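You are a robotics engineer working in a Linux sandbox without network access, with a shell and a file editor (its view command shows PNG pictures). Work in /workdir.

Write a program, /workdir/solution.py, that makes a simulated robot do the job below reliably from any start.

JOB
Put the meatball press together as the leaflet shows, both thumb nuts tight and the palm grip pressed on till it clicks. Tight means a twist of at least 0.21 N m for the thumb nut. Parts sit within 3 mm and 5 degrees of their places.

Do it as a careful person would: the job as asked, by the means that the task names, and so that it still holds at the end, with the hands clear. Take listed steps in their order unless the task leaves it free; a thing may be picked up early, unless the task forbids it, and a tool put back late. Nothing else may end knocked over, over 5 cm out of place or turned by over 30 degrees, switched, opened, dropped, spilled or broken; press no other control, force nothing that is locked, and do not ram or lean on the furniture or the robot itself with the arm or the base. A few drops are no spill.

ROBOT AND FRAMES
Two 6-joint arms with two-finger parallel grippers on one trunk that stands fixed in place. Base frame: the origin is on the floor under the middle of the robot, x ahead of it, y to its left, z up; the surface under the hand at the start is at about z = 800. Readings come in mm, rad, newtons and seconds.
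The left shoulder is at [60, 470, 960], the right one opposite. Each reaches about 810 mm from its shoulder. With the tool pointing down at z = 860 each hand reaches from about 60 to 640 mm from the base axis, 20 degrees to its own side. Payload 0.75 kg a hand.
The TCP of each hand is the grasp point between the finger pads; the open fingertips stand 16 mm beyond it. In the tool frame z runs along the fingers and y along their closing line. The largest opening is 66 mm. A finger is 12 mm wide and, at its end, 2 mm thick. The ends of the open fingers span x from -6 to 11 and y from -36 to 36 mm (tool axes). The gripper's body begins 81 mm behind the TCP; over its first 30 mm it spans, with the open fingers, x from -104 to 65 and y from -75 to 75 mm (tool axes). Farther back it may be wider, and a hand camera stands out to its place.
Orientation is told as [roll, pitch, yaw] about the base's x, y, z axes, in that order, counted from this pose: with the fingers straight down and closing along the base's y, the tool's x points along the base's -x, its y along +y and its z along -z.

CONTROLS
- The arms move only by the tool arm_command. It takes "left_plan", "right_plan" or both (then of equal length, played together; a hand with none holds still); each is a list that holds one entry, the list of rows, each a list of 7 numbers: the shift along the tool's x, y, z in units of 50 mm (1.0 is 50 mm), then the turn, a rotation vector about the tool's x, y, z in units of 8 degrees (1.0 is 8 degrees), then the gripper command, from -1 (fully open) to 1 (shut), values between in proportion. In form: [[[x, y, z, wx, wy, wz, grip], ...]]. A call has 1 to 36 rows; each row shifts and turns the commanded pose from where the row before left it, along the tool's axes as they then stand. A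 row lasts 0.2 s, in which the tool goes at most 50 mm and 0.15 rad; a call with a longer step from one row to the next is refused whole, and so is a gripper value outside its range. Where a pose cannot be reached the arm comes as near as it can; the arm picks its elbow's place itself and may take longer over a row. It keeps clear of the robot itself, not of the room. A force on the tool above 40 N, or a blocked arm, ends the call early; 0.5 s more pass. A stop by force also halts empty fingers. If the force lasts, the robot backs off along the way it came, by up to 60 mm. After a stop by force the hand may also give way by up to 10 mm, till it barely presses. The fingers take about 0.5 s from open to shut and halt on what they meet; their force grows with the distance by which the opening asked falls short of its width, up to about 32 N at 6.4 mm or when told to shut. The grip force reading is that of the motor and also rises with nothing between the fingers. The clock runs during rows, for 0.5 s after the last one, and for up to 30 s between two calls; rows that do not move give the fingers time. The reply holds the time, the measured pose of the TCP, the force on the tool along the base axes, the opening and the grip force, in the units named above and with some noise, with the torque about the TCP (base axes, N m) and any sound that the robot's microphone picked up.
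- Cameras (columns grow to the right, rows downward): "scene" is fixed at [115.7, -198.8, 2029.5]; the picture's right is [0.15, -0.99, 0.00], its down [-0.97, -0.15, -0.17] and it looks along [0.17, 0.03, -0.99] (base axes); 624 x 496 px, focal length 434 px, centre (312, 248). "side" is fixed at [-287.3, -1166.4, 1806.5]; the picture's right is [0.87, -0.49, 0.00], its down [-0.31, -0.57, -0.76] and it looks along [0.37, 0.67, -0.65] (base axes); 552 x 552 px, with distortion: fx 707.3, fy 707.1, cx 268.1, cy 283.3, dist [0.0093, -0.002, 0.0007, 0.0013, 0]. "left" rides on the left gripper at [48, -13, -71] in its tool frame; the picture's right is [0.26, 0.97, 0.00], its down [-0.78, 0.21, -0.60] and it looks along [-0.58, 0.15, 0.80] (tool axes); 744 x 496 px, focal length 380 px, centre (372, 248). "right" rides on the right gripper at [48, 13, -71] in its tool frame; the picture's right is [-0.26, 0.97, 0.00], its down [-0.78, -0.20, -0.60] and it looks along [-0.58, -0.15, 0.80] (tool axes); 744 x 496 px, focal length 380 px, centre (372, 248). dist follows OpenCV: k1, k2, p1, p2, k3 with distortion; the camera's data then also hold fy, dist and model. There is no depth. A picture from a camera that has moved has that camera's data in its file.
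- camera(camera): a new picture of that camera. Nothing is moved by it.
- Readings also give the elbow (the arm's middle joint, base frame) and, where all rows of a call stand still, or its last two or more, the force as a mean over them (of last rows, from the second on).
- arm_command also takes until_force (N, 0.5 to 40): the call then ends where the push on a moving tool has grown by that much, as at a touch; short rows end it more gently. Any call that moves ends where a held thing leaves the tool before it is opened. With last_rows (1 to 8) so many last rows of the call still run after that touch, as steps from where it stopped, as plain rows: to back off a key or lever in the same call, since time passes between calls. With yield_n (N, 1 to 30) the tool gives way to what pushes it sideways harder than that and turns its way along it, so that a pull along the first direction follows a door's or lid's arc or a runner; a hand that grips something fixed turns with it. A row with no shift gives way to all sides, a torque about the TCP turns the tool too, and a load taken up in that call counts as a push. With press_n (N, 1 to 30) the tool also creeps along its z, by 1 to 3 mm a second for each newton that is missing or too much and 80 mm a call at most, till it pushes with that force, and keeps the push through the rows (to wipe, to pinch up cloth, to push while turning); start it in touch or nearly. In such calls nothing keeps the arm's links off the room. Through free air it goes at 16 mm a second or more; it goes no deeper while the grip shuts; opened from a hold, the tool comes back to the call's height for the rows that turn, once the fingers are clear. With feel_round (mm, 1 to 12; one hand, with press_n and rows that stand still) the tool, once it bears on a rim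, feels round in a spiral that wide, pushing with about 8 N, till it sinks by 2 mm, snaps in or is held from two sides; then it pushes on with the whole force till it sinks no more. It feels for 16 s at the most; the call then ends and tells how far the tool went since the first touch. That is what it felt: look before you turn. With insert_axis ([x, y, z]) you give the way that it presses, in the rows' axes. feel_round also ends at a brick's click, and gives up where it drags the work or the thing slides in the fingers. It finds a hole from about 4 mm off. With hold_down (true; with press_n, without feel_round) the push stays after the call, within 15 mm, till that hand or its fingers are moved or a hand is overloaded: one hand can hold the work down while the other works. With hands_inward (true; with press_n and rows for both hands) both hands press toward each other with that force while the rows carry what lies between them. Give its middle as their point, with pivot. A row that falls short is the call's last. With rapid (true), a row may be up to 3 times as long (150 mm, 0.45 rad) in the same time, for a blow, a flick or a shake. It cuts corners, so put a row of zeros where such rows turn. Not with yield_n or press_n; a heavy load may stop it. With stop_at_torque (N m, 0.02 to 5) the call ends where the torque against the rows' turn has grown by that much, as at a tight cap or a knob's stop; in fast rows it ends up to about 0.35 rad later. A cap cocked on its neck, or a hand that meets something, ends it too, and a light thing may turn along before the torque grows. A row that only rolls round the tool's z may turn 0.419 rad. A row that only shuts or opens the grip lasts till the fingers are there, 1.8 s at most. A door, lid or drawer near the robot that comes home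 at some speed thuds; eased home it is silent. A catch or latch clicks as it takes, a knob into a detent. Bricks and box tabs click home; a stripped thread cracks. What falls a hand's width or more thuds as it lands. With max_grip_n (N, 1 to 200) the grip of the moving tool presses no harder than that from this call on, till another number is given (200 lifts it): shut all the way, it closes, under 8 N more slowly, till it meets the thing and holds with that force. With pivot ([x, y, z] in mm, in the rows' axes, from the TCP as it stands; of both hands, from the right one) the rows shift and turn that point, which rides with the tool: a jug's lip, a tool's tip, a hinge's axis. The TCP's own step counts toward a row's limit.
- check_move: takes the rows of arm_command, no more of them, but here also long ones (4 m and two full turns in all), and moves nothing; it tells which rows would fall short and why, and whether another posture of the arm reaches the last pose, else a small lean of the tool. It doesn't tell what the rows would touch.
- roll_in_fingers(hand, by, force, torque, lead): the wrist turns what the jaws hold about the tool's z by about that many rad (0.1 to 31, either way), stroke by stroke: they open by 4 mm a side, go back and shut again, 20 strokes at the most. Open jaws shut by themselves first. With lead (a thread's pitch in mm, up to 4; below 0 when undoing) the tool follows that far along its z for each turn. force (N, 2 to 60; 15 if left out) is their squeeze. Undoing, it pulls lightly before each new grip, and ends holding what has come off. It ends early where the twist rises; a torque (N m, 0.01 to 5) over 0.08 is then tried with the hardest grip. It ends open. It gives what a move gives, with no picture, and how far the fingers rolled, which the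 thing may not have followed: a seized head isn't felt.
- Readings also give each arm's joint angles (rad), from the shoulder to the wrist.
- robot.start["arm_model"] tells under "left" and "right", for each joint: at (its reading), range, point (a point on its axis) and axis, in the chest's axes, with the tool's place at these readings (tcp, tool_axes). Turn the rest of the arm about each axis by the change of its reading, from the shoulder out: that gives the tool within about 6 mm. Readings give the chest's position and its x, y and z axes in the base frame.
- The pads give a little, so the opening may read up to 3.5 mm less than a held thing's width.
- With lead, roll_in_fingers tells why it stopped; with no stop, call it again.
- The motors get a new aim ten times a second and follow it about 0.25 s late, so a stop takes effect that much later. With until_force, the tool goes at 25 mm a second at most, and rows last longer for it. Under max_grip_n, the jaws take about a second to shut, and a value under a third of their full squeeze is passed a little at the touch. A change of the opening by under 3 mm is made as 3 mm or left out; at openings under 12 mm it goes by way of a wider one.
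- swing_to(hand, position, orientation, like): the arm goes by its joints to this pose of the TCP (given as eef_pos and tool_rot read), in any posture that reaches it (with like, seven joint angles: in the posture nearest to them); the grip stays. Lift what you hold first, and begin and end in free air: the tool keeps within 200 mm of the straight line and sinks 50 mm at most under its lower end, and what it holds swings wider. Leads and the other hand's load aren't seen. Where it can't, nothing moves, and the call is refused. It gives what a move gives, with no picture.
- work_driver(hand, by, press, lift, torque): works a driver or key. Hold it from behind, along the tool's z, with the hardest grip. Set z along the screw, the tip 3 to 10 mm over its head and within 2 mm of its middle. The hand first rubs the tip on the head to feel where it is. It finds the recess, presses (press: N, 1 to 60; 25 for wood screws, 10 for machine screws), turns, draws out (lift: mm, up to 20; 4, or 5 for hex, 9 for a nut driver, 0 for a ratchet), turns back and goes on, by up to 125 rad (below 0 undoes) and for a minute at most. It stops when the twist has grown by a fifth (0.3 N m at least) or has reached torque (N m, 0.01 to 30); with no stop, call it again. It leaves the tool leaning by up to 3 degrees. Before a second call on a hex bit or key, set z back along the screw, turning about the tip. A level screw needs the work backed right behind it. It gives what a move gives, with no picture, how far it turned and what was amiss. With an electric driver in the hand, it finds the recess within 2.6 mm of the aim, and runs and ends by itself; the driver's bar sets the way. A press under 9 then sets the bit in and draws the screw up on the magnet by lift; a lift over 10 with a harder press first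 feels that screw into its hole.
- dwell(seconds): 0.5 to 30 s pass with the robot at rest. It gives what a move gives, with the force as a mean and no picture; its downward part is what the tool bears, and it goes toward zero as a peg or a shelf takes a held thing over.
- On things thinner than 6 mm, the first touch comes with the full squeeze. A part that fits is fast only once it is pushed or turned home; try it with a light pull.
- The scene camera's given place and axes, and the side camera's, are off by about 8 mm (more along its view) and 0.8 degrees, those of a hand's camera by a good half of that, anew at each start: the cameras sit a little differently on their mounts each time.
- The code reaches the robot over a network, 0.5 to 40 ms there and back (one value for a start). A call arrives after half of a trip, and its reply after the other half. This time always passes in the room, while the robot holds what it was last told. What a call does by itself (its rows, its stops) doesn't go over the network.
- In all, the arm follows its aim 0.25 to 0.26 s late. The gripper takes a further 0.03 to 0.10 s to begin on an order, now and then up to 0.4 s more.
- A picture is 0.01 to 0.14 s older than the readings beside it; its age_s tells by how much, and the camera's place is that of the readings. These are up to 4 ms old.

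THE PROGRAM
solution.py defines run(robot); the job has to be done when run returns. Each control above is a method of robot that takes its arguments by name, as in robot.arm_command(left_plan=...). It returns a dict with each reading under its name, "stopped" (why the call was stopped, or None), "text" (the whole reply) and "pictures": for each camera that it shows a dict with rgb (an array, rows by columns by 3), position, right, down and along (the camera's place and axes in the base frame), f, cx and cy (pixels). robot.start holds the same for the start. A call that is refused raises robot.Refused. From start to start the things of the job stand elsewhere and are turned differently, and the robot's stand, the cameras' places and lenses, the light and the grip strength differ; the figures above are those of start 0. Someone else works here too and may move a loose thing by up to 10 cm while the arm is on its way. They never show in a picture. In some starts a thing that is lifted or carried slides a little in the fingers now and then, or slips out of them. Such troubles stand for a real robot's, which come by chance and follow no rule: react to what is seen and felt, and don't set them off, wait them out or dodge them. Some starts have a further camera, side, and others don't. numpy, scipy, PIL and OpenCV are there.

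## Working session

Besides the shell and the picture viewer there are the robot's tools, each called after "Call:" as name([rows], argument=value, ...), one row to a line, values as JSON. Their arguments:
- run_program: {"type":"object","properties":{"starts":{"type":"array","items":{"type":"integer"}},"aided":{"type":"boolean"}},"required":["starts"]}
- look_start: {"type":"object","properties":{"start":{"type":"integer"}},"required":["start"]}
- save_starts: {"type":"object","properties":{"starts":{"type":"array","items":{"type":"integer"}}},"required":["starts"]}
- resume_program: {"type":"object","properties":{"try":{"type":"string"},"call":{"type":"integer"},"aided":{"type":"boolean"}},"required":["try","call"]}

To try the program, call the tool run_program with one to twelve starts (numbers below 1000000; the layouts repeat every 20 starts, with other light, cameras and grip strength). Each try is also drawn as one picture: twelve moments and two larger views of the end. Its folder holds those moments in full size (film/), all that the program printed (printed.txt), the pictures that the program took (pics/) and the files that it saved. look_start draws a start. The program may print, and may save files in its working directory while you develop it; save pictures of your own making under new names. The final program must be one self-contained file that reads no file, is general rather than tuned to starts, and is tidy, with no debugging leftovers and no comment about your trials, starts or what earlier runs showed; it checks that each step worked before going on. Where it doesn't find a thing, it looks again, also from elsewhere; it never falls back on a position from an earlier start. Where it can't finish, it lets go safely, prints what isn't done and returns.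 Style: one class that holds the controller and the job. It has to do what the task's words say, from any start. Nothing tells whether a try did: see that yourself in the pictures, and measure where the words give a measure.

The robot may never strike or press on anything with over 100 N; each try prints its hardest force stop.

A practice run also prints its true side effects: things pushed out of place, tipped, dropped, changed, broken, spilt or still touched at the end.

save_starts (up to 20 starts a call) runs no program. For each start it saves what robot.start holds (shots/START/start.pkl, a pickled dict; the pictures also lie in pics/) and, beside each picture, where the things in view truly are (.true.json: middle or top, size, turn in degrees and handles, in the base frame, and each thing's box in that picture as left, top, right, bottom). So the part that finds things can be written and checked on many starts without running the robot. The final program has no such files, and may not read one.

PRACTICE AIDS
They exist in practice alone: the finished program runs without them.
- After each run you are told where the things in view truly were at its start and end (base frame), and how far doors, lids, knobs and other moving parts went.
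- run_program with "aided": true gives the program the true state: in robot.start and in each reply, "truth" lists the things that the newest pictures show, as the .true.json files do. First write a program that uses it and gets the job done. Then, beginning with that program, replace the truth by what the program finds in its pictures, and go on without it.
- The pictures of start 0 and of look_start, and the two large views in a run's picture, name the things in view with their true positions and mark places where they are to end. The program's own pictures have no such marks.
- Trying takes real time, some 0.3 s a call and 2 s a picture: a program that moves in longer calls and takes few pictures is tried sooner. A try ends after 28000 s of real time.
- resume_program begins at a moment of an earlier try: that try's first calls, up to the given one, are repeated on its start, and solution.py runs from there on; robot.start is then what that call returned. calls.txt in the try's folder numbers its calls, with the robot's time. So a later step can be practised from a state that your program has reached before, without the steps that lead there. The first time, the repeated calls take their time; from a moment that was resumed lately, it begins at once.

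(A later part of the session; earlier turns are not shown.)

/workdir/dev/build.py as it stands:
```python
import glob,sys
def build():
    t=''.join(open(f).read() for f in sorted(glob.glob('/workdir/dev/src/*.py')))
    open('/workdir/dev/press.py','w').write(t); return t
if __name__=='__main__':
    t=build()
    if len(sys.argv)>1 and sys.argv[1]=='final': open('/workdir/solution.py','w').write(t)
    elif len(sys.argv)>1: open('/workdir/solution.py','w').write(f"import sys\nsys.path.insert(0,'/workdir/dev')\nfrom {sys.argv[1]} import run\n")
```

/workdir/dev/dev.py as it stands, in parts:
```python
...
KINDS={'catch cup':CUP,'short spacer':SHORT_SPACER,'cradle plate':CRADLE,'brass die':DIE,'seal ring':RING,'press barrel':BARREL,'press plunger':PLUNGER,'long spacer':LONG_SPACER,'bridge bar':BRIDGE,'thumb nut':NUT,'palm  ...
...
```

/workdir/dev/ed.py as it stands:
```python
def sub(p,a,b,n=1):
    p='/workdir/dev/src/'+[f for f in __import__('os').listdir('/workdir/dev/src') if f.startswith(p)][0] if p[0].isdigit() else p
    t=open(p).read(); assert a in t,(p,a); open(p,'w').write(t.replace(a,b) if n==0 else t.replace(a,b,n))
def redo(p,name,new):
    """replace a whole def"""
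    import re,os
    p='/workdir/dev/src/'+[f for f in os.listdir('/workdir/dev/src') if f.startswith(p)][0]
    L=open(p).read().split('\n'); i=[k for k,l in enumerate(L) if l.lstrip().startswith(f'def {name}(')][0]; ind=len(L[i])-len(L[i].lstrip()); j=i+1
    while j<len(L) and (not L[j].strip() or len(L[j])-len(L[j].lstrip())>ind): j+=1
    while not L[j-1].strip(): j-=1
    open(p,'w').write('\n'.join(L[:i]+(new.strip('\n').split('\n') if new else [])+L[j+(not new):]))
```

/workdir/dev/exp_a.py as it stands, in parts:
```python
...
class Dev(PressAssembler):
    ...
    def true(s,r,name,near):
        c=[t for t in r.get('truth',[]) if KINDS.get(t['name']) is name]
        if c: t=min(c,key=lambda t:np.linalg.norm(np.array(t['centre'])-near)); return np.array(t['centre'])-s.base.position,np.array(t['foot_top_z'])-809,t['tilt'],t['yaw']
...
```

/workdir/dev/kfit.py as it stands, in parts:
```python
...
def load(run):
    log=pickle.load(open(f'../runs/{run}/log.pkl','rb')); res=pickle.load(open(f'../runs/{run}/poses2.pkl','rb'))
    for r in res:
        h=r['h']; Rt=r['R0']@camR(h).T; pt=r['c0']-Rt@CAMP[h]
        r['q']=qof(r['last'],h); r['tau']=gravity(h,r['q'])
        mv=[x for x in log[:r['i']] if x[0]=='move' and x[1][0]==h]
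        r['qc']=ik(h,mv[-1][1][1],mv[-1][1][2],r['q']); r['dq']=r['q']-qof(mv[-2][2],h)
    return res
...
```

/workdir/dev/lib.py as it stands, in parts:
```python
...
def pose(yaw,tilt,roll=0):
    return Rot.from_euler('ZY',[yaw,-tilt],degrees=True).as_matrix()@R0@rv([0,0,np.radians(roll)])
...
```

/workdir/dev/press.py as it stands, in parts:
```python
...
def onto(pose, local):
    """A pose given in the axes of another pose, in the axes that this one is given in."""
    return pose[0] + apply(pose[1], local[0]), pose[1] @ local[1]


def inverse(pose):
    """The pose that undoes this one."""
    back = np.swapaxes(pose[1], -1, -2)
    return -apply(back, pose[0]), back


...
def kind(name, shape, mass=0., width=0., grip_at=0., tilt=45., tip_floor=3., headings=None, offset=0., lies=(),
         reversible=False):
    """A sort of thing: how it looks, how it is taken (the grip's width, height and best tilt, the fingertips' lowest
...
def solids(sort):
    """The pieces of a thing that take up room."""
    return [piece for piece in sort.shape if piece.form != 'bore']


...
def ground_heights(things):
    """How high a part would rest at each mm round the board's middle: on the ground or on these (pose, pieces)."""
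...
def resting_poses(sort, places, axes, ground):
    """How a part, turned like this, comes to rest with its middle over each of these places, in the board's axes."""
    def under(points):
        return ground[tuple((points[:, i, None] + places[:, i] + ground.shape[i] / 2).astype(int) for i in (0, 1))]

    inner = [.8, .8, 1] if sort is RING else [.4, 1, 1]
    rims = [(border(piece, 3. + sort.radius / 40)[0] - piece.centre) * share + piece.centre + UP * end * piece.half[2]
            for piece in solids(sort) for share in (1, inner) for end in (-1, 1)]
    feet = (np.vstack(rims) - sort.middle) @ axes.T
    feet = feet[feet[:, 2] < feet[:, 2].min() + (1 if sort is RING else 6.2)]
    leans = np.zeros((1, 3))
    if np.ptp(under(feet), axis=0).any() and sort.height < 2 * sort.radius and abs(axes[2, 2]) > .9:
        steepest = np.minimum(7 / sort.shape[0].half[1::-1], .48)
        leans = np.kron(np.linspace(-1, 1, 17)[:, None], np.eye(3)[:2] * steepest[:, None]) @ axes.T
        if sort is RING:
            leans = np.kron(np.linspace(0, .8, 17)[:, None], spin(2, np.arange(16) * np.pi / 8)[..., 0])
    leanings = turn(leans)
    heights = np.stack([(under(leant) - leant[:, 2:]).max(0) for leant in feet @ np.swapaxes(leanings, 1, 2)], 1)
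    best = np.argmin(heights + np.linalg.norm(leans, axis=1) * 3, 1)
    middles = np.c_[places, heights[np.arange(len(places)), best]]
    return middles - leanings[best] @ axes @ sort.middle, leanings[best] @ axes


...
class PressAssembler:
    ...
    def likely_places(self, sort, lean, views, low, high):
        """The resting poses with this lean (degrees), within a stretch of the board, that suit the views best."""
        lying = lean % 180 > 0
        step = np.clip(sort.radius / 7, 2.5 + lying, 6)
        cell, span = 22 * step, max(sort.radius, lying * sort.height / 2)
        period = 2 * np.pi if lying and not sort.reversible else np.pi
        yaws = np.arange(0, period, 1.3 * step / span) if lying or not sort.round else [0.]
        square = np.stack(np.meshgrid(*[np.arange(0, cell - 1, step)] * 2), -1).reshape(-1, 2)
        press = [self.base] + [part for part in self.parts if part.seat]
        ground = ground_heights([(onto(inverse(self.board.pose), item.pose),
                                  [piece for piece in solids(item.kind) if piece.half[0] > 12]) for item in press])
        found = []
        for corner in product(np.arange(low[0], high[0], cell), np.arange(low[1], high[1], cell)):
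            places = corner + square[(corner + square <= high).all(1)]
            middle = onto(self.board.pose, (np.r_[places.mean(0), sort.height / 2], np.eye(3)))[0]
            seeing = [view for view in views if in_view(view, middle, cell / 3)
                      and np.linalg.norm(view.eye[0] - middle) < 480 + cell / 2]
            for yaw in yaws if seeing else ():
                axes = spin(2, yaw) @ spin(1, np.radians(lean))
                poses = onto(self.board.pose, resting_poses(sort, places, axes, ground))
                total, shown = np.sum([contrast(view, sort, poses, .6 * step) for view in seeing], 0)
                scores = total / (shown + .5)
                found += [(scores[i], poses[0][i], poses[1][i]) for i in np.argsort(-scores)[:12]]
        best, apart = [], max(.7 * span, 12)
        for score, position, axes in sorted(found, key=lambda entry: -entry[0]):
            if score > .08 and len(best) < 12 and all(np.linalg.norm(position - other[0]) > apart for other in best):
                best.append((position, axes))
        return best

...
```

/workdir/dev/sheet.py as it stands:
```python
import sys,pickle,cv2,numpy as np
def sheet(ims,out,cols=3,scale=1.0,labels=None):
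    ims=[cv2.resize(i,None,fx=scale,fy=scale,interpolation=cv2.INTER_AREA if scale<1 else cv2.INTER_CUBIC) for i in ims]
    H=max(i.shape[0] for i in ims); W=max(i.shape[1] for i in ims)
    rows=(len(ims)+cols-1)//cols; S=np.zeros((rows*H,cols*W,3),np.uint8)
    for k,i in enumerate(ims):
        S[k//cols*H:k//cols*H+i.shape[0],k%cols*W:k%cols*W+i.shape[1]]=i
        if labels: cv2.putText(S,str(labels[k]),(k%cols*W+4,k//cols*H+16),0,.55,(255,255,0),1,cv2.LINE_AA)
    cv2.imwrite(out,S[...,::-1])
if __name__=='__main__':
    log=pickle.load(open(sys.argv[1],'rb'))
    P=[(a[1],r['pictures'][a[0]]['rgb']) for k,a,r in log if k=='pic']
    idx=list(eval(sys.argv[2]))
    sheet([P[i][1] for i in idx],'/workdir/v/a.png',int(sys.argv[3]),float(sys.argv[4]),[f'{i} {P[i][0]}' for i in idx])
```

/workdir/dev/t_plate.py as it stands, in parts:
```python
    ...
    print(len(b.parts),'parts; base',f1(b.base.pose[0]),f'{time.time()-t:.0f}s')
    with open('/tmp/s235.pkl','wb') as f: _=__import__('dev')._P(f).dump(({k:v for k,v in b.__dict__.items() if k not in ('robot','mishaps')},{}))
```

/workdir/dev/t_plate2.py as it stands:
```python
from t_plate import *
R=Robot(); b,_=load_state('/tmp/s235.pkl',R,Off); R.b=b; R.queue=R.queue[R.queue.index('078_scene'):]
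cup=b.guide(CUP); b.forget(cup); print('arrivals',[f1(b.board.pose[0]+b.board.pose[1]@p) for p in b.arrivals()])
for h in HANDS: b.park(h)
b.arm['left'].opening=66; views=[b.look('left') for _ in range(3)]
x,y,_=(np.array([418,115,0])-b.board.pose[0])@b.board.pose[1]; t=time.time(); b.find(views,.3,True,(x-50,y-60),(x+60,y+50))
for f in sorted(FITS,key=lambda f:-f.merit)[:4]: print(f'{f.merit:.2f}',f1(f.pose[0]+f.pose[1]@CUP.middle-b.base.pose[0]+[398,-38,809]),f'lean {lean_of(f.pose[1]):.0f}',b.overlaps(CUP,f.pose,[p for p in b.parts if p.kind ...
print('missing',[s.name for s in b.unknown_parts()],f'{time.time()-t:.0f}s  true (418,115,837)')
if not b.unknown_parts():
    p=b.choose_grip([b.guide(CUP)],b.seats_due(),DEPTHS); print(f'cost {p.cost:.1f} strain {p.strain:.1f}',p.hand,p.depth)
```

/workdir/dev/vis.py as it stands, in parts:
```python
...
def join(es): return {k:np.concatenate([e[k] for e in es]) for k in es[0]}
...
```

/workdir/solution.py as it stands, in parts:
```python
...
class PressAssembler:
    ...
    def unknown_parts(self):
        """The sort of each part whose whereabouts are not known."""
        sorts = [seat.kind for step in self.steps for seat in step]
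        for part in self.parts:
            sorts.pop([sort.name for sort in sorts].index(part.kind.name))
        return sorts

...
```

```bash
cd /workdir/dev; export OPENBLAS_NUM_THREADS=1; python3 - <<'E'
import sys; sys.path.insert(0,'/workdir/dev')
from ed import *
sub('45','''        press = [self.base] + [part for part in self.parts if part.seat]
        ground = ground_heights([(onto(inverse(self.board.pose), item.pose),
                                  [piece for piece in solids(item.kind) if piece.half[0] > 12]) for item in press])
''','''        props = [self.base] + [part for part in self.parts if part.seat or not part.kind.round]
        ground = ground_heights([(onto(inverse(self.board.pose), item.pose),
                                  [piece for piece in solids(item.kind) if piece.half[0] > 12]) for item in props])
''')
sub('07','''        steepest = np.minimum(7 / sort.shape[0].half[1::-1], .48)
''','''        steepest = np.minimum((14 if sort.round else 7) / sort.shape[0].half[1::-1], .48)
''')
E
python3 build.py; diff press.py final_052.py; sed -i 's/(x-50,y-60),(x+60,y+50)/(x-120,y-140),(x+140,y+120)/' t_plate2.py; timeout 300 python3 t_plate2.py; cmp ../solution.py final_052.py && echo "solution.py unchanged"
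```

```text
arrivals []
0.16 (413.7,117.1,840.9) lean 95 True
0.15 (417.2,109.1,829.7) lean 168 True
0.12 (510.1,26.3,837.1) lean 91 True
0.10 (418.7,113,832.5) lean 8 False
missing ['catch cup'] 7s  true (418,115,837)
solution.py unchanged
Traceback (most recent call last):
  File "<stdin>", line 3, in <module>
  File "/workdir/dev/ed.py", line 3, in sub
    t=open(p).read(); assert a in t,(p,a); open(p,'w').write(t.replace(a,b) if n==0 else t.replace(a,b,n))
                             ^^^^^^
AssertionError: ('/workdir/dev/src/45_search.py', '        press = [self.base] + [part for part in self.parts if part.seat]\n        ground = ground_heights([(onto(inverse(self.board.pose), item.pose),\n                                  [piece for piece in solids(item.kind) if piece.half[0] > 12]) for item in press])\n')
```

```bash
cd /workdir/dev; export OPENBLAS_NUM_THREADS=1; A=$(grep -l 'press = \[self.base\]' src/*.py); B=$(grep -l 'steepest = ' src/*.py); echo $A $B
sed -i 's/press = \[self.base\] + \[part for part in self.parts if part.seat\]/props = [self.base] + [part for part in self.parts if part.seat or not part.kind.round]/; s/for item in press\])/for item in props])/' $A
sed -i 's/steepest = np.minimum(7 \/ sort/steepest = np.minimum((14 if sort.round else 7) \/ sort/' $B
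python3 build.py; diff press.py final_052.py; timeout 300 python3 t_plate2.py
```

```text
src/40_belief.py src/07_shapes.py
436c436
<         steepest = np.minimum((14 if sort.round else 7) / sort.shape[0].half[1::-1], .48)
---
>         steepest = np.minimum(7 / sort.shape[0].half[1::-1], .48)
1437c1437
<         props = [self.base] + [part for part in self.parts if part.seat or not part.kind.round]
---
>         press = [self.base] + [part for part in self.parts if part.seat]
1439c1439
<                                   [piece for piece in solids(item.kind) if piece.half[0] > 12]) for item in props])
---
>                                   [piece for piece in solids(item.kind) if piece.half[0] > 12]) for item in press])
arrivals []
0.45 (420,113.9,836) lean 30 False
0.16 (417,121.4,843.6) lean 99 True
0.12 (510.1,26.3,837.1) lean 91 True
0.09 (530.3,51.1,823.4) lean 163 False
missing [] 6s  true (418,115,837)
cost 3.8 strain 1.8 left 1.0
```

Call:
save_starts(starts=[227,238])

```text
shots/227: start.pkl, pics/000_scene.true.json, pics/000_right.true.json, pics/000_left.true.json, pics/000_side.true.json
shots/238: start.pkl, pics/000_scene.true.json, pics/000_right.true.json, pics/000_left.true.json, pics/000_side.true.json
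```

```bash
cd /workdir/dev; export OPENBLAS_NUM_THREADS=1; for s in 052_start227:227 053_start238:238; do r=${s%:*}; n=${s#*:}; sed "s/053_start235/$r/; s#shots/235#shots/$n#; s#/tmp/s235#/tmp/s$n#" t_plate.py > /tmp/tp_$n.py; cat >> /tmp/tp_$n.py <<E
    T={}
    for f in glob.glob('/workdir/shots/$n/pics/*.true.json'):
        j=json.load(open(f)); j=j if isinstance(j,list) else next(v for v in j.values() if isinstance(v,list))
        for t in j: T[(t['name'],tuple(t['centre']))]=t
    tb=[np.array(t['centre']) for t in T.values() if t['name']=='press base'][0]
    print($n,' '.join(f"{min([np.linalg.norm(p.pose[0]+p.pose[1]@p.kind.middle-b.base.pose[0]+[tb[0],tb[1],809]-t['centre']) for t in T.values() if KINDS.get(t['name']) is p.kind] or [-1]):.0f}" for p in b.parts),'missing',[s.name for s in b.unknown_parts()])
E
(PYTHONPATH=/workdir/dev timeout 300 python3 /tmp/tp_$n.py 2>&1 | tail -3) & done; wait; python3 build.py final; awk 'length>120' ../solution.py | wc -l; cp ../solution.py final_054.py; cp -r src src_054
```

```text
  File "/workdir/dev/press.py", line 9, in <module>
    import cv2
ModuleNotFoundError: No module named 'cv2'
  File "/workdir/dev/press.py", line 9, in <module>
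    import cv2
ModuleNotFoundError: No module named 'cv2'
0
```

```bash
cd /workdir/dev; export OPENBLAS_NUM_THREADS=1; for n in 227 238; do cp /tmp/tp_$n.py tp_$n.py; (timeout 300 python3 tp_$n.py 2>&1 | tail -3) & done; wait; rm tp_*.py
```

```text
14 parts; base (353.3,-36.4,808.9) 77s
227 1 2 1 1 0 1 2 1 1 2 0 2 1 1 missing []
14 parts; base (399,10.2,809) 80s
238 1 1 3 1 3 1 2 1 1 3 3 1 1 3 missing []
```

Call:
run_program(starts=[235,239,240,241], aided=false)

```text
start 235: the program ran to its end; ended at 2100 s after 1312 calls; force stops 0; side effects: none; picture: runs/056_start235/film.png
truly, at the start (base frame, mm): catch cup middle [448.0, 308.0, 827.0], turned -90.0 degrees; cradle plate middle [460.0, 167.0, 824.0], turned -90.0 degrees; brass die middle [448.0, -188.0, 822.0], turned -90.0 degrees; seal ring middle [448.0, -273.0, 819.0], turned -90.0 degrees; press barrel middle [355.0, -267.0, 838.0], turned -94.0 degrees; press plunger middle [376.0, -163.0, 863.0], turned 58.0 degrees; bridge bar middle [384.0, 167.0, 822.0], turned -90.0 degrees; short spacer middle [323.0, 277.0, 835.0], turned -100.0 degrees; long spacer middle [483.0, 32.0, 848.0], turned 176.0 degrees; short spacer middle [312.0, 93.0, 835.0], turned 47.0 degrees; long spacer middle [368.0, 277.0, 848.0], turned 64.0 degrees; thumb nut middle [367.0, -390.0, 816.0], turned 8.0 degrees; thumb nut middle [309.0, -73.0, 816.0], turned 20.0 degrees; palm grip middle [335.0, -334.0, 825.0], turned 93.0 degrees; press base middle [398.0, -38.0, 902.0], turned -90.0 degrees; draining board middle [398.0, -38.0, 812.0], turned -90.0 degrees
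truly, at the end (base frame, mm): catch cup middle [399.0, -38.0, 847.0], turned 30.0 degrees; cradle plate middle [398.0, -37.0, 888.0], turned -90.0 degrees; brass die middle [399.0, -37.0, 902.0], turned -171.0 degrees; seal ring middle [400.0, -37.0, 906.0], turned 143.0 degrees; press barrel middle [400.0, -37.0, 938.0], turned 117.0 degrees; press plunger middle [400.0, -37.0, 970.0], turned 120.0 degrees; bridge bar middle [400.0, -38.0, 973.0], turned -90.0 degrees; short spacer middle [399.0, -100.0, 855.0], turned 158.0 degrees; long spacer middle [399.0, 25.0, 928.0], turned -108.0 degrees; short spacer middle [399.0, 25.0, 855.0], turned 29.0 degrees; long spacer middle [399.0, -100.0, 928.0], turned 0.0 degrees; thumb nut middle [399.0, -100.0, 985.0], turned 70.0 degrees; thumb nut middle [399.0, 24.0, 985.0], turned -27.0 degrees; palm grip middle [400.0, -37.0, 1026.0], turned -145.0 degrees; meatball press leaflet middle [412.0, -662.0, 933.0], turned -89.0 degrees
Trouble: the right arm was stopped: stopped in row 7 (right hand): the held thing left the tool; the commanded pose is now the measured one
The press is put together.

start 239: the program ran to its end; ended at 2239 s after 1480 calls; force stops 0; side effects: none; picture: runs/056_start239/film.png
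truly, at the start (base frame, mm): catch cup middle [548.0, 308.0, 827.0], turned -90.0 degrees; cradle plate middle [560.0, 167.0, 824.0], turned -90.0 degrees; brass die middle [506.0, -189.0, 822.0], turned 99.0 degrees; seal ring middle [548.0, -273.0, 819.0], turned -90.0 degrees; press barrel middle [565.0, -337.0, 838.0], turned 0.0 degrees; press plunger middle [448.0, -188.0, 863.0], turned -90.0 degrees; bridge bar middle [484.0, 167.0, 822.0], turned -90.0 degrees; short spacer middle [483.0, 281.0, 835.0], turned -61.0 degrees; long spacer middle [410.0, 49.0, 848.0], turned -67.0 degrees; short spacer middle [428.0, 242.0, 835.0], turned -115.0 degrees; long spacer middle [423.0, 291.0, 848.0], turned -69.0 degrees; thumb nut middle [456.0, -322.0, 816.0], turned 15.0 degrees; thumb nut middle [407.0, -133.0, 816.0], turned -25.0 degrees; palm grip middle [409.0, -398.0, 825.0], turned 52.0 degrees; press base middle [498.0, -38.0, 902.0], turned -90.0 degrees; draining board middle [498.0, -38.0, 812.0], turned -90.0 degrees
truly, at the end (base frame, mm): cradle plate middle [498.0, -37.0, 888.0], turned -89.0 degrees; brass die middle [498.0, -37.0, 902.0], turned -3.0 degrees; seal ring middle [498.0, -37.0, 906.0], turned -19.0 degrees; press barrel middle [498.0, -36.0, 938.0], turned 64.0 degrees; press plunger middle [499.0, -36.0, 970.0], turned -12.0 degrees; bridge bar middle [498.0, -37.0, 973.0], turned -89.0 degrees; short spacer middle [498.0, 25.0, 855.0], turned -17.0 degrees; long spacer middle [499.0, -99.0, 928.0], turned -55.0 degrees; short spacer middle [499.0, -99.0, 855.0], turned 172.0 degrees; long spacer middle [498.0, 25.0, 928.0], turned 26.0 degrees; thumb nut middle [500.0, -100.0, 985.0], turned 107.0 degrees; thumb nut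 middle [498.0, 24.0, 985.0], turned -40.0 degrees; palm grip middle [499.0, -36.0, 1026.0], turned 178.0 degrees
Trouble: the short spacer is not down on its seat
Trouble: the left arm was stopped: stopped in row 6 (left hand): the held thing left the tool; the commanded pose is now the measured one
The press is put together.

start 240: the program ran to its end; ended at 1992 s after 1246 calls; force stops 0; side effects: none; picture: runs/056_start240/film.png
truly, at the start (base frame, mm): catch cup middle [357.0, 371.0, 827.0], turned 151.0 degrees; cradle plate middle [463.0, 184.0, 821.0], turned 174.0 degrees; brass die middle [424.0, -114.0, 822.0], turned -161.0 degrees; seal ring middle [398.0, -223.0, 819.0], turned -90.0 degrees; press barrel middle [407.0, -288.0, 838.0], turned -177.0 degrees; press plunger middle [278.0, -150.0, 863.0], turned 158.0 degrees; bridge bar middle [334.0, 217.0, 822.0], turned -90.0 degrees; short spacer middle [283.0, 370.0, 835.0], turned 48.0 degrees; long spacer middle [233.0, 393.0, 839.0], turned 22.0 degrees; short spacer middle [257.0, 262.0, 835.0], turned 59.0 degrees; long spacer middle [264.0, 218.0, 848.0], turned -136.0 degrees; thumb nut middle [317.0, -242.0, 816.0], turned -46.0 degrees; thumb nut middle [258.0, -75.0, 816.0], turned -68.0 degrees; palm grip middle [338.0, -354.0, 825.0], turned -45.0 degrees; press base middle [348.0, 12.0, 902.0], turned -90.0 degrees; draining board middle [348.0, 12.0, 812.0], turned -90.0 degrees
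truly, at the end (base frame, mm): catch cup middle [349.0, 12.0, 847.0], turned -80.0 degrees; cradle plate middle [348.0, 13.0, 888.0], turned -90.0 degrees; brass die middle [347.0, 13.0, 902.0], turned 116.0 degrees; seal ring middle [346.0, 12.0, 906.0], turned -114.0 degrees; press barrel middle [348.0, 12.0, 938.0], turned -97.0 degrees; press plunger middle [349.0, 12.0, 970.0], turned 163.0 degrees; bridge bar middle [349.0, 11.0, 973.0], turned -90.0 degrees; short spacer middle [349.0, 74.0, 855.0], turned -151.0 degrees; long spacer middle [350.0, 74.0, 928.0], turned 91.0 degrees; short spacer middle [348.0, -51.0, 855.0], turned -175.0 degrees; long spacer middle [349.0, -50.0, 928.0], turned 163.0 degrees; thumb nut middle [349.0, -50.0, 985.0], turned 165.0 degrees; thumb nut middle [349.0, 74.0, 985.0], turned -144.0 degrees; palm grip middle [349.0, 12.0, 1026.0], turned 86.0 degrees; meatball press leaflet middle [353.0, -618.0, 933.0], turned -90.0 degrees; black meatball middle [537.0, 399.0, 815.0], turned -148.0 degrees
Trouble: the catch cup is not where it was
The press is put together.

start 241: the program ran to its end; ended at 2296 s after 1465 calls; force stops 0; side effects: none; picture: runs/056_start241/film.png
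truly, at the start (base frame, mm): catch cup middle [448.0, 408.0, 827.0], turned -90.0 degrees; cradle plate middle [460.0, 267.0, 824.0], turned -90.0 degrees; brass die middle [448.0, -88.0, 822.0], turned -90.0 degrees; seal ring middle [448.0, -173.0, 819.0], turned -90.0 degrees; press barrel middle [448.0, -263.0, 838.0], turned -90.0 degrees; press plunger middle [320.0, -126.0, 863.0], turned -19.0 degrees; bridge bar middle [384.0, 267.0, 822.0], turned -90.0 degrees; short spacer middle [281.0, 366.0, 826.0], turned 76.0 degrees; long spacer middle [387.0, 426.0, 848.0], turned -138.0 degrees; short spacer middle [384.0, 383.0, 835.0], turned -95.0 degrees; long spacer middle [331.0, 177.0, 848.0], turned -110.0 degrees; thumb nut middle [282.0, -190.0, 810.0], turned 32.0 degrees; thumb nut middle [348.0, -221.0, 816.0], turned -90.0 degrees; palm grip middle [388.0, -299.0, 825.0], turned -7.0 degrees; press base middle [398.0, 62.0, 902.0], turned -90.0 degrees; draining board middle [398.0, 62.0, 812.0], turned -90.0 degrees
truly, at the end (base frame, mm): catch cup middle [397.0, 62.0, 847.0], turned 30.0 degrees; cradle plate middle [399.0, 63.0, 888.0], turned -91.0 degrees; brass die middle [398.0, 62.0, 902.0], turned 159.0 degrees; seal ring middle [399.0, 62.0, 906.0], turned -97.0 degrees; press barrel middle [398.0, 62.0, 938.0], turned 46.0 degrees; press plunger middle [398.0, 61.0, 970.0], turned -11.0 degrees; bridge bar middle [399.0, 62.0, 973.0], turned -90.0 degrees; short spacer middle [399.0, 125.0, 855.0], turned -132.0 degrees; long spacer middle [399.0, 124.0, 928.0], turned 7.0 degrees; short spacer middle [398.0, -1.0, 855.0], turned -156.0 degrees; long spacer middle [398.0, 0.0, 928.0], turned -164.0 degrees; thumb nut middle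 [399.0, 124.0, 985.0], turned -134.0 degrees; thumb nut middle [398.0, 0.0, 985.0], turned 27.0 degrees; palm grip middle [398.0, 61.0, 1026.0], turned 123.0 degrees; meatball press leaflet middle [408.0, -566.0, 933.0], turned -88.0 degrees
Trouble: the right arm was stopped: stopped in row 16 (right hand): the held thing left the tool; the commanded pose is now the measured one
Trouble: the thumb nut is not where it was
Trouble: the thumb nut has to be laid down anew
The press is put together.
```

```bash
cd /workdir; cmp solution.py runs/056_start239/solution.py && cmp solution.py dev/final_054.py && echo "same file as run"; awk 'length>120' solution.py | wc -l; grep -n '^import\|^from' solution.py | tr '\n' ';'; echo; cd runs/056_start239; python3 - <<'E'
import sys,glob,cv2,json,numpy as np; sys.path.insert(0,'/workdir/dev')
from sheet import sheet
F={int(f.split('/')[1].split('_')[0]):f for f in glob.glob('pics/*.png')}
S=[]
for k in sorted(F)[-110:]:
    c=json.load(open(F[k][:-4]+'.json')); d=np.array([498,-38,847])-c['position']; z=d@c['along']
    u,v=c['cx']+c['f']*d@c['right']/z if 0 else c['cx']+c['f']*(d@c['right'])/z, c['cy']+c['f']*(d@c['down'])/z
    if z>0 and 60<u<684 and 30<v<330 and 'scene' not in F[k]: S.append((k,round(u),round(v)))
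print(S); K=[s[0] for s in S]; K=[K[i] for i in sorted(set(np.linspace(0,len(K)-1,6).astype(int)))]
sheet([cv2.imread(F[k])[...,::-1] for k in K],'/workdir/v/a.png',3,.7,[F[k][5:] for k in K])
E
```

```text
same file as run
0
5:from functools import partial;6:from itertools import product;7:from types import SimpleNamespace as Record;9:import cv2;10:import numpy as np;11:from scipy.spatial.transform import Rotation;
[(610, 415, 70), (624, 415, 70), (649, 414, 56), (654, 414, 54), (668, 417, 52), (676, 417, 52), (683, 238, 182), (689, 207, 230), (695, 198, 151), (699, 478, 53), (704, 479, 52), (714, 479, 51), (720, 480, 51), (732, 480, 51), (740, 479, 51), (746, 552, 245), (751, 566, 271), (757, 577, 225), (812, 362, 186), (817, 353, 217), (824, 371, 164)]
```

View /workdir/v/a.png

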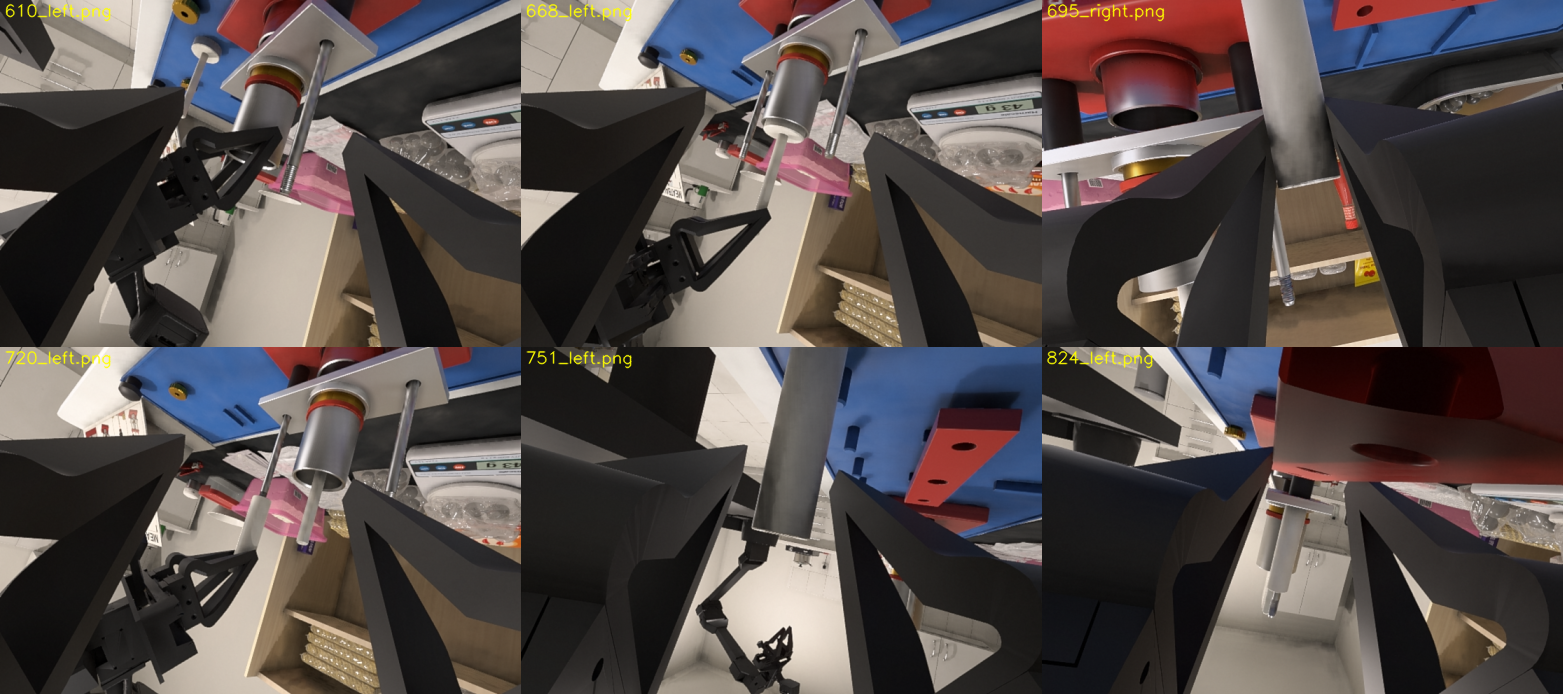

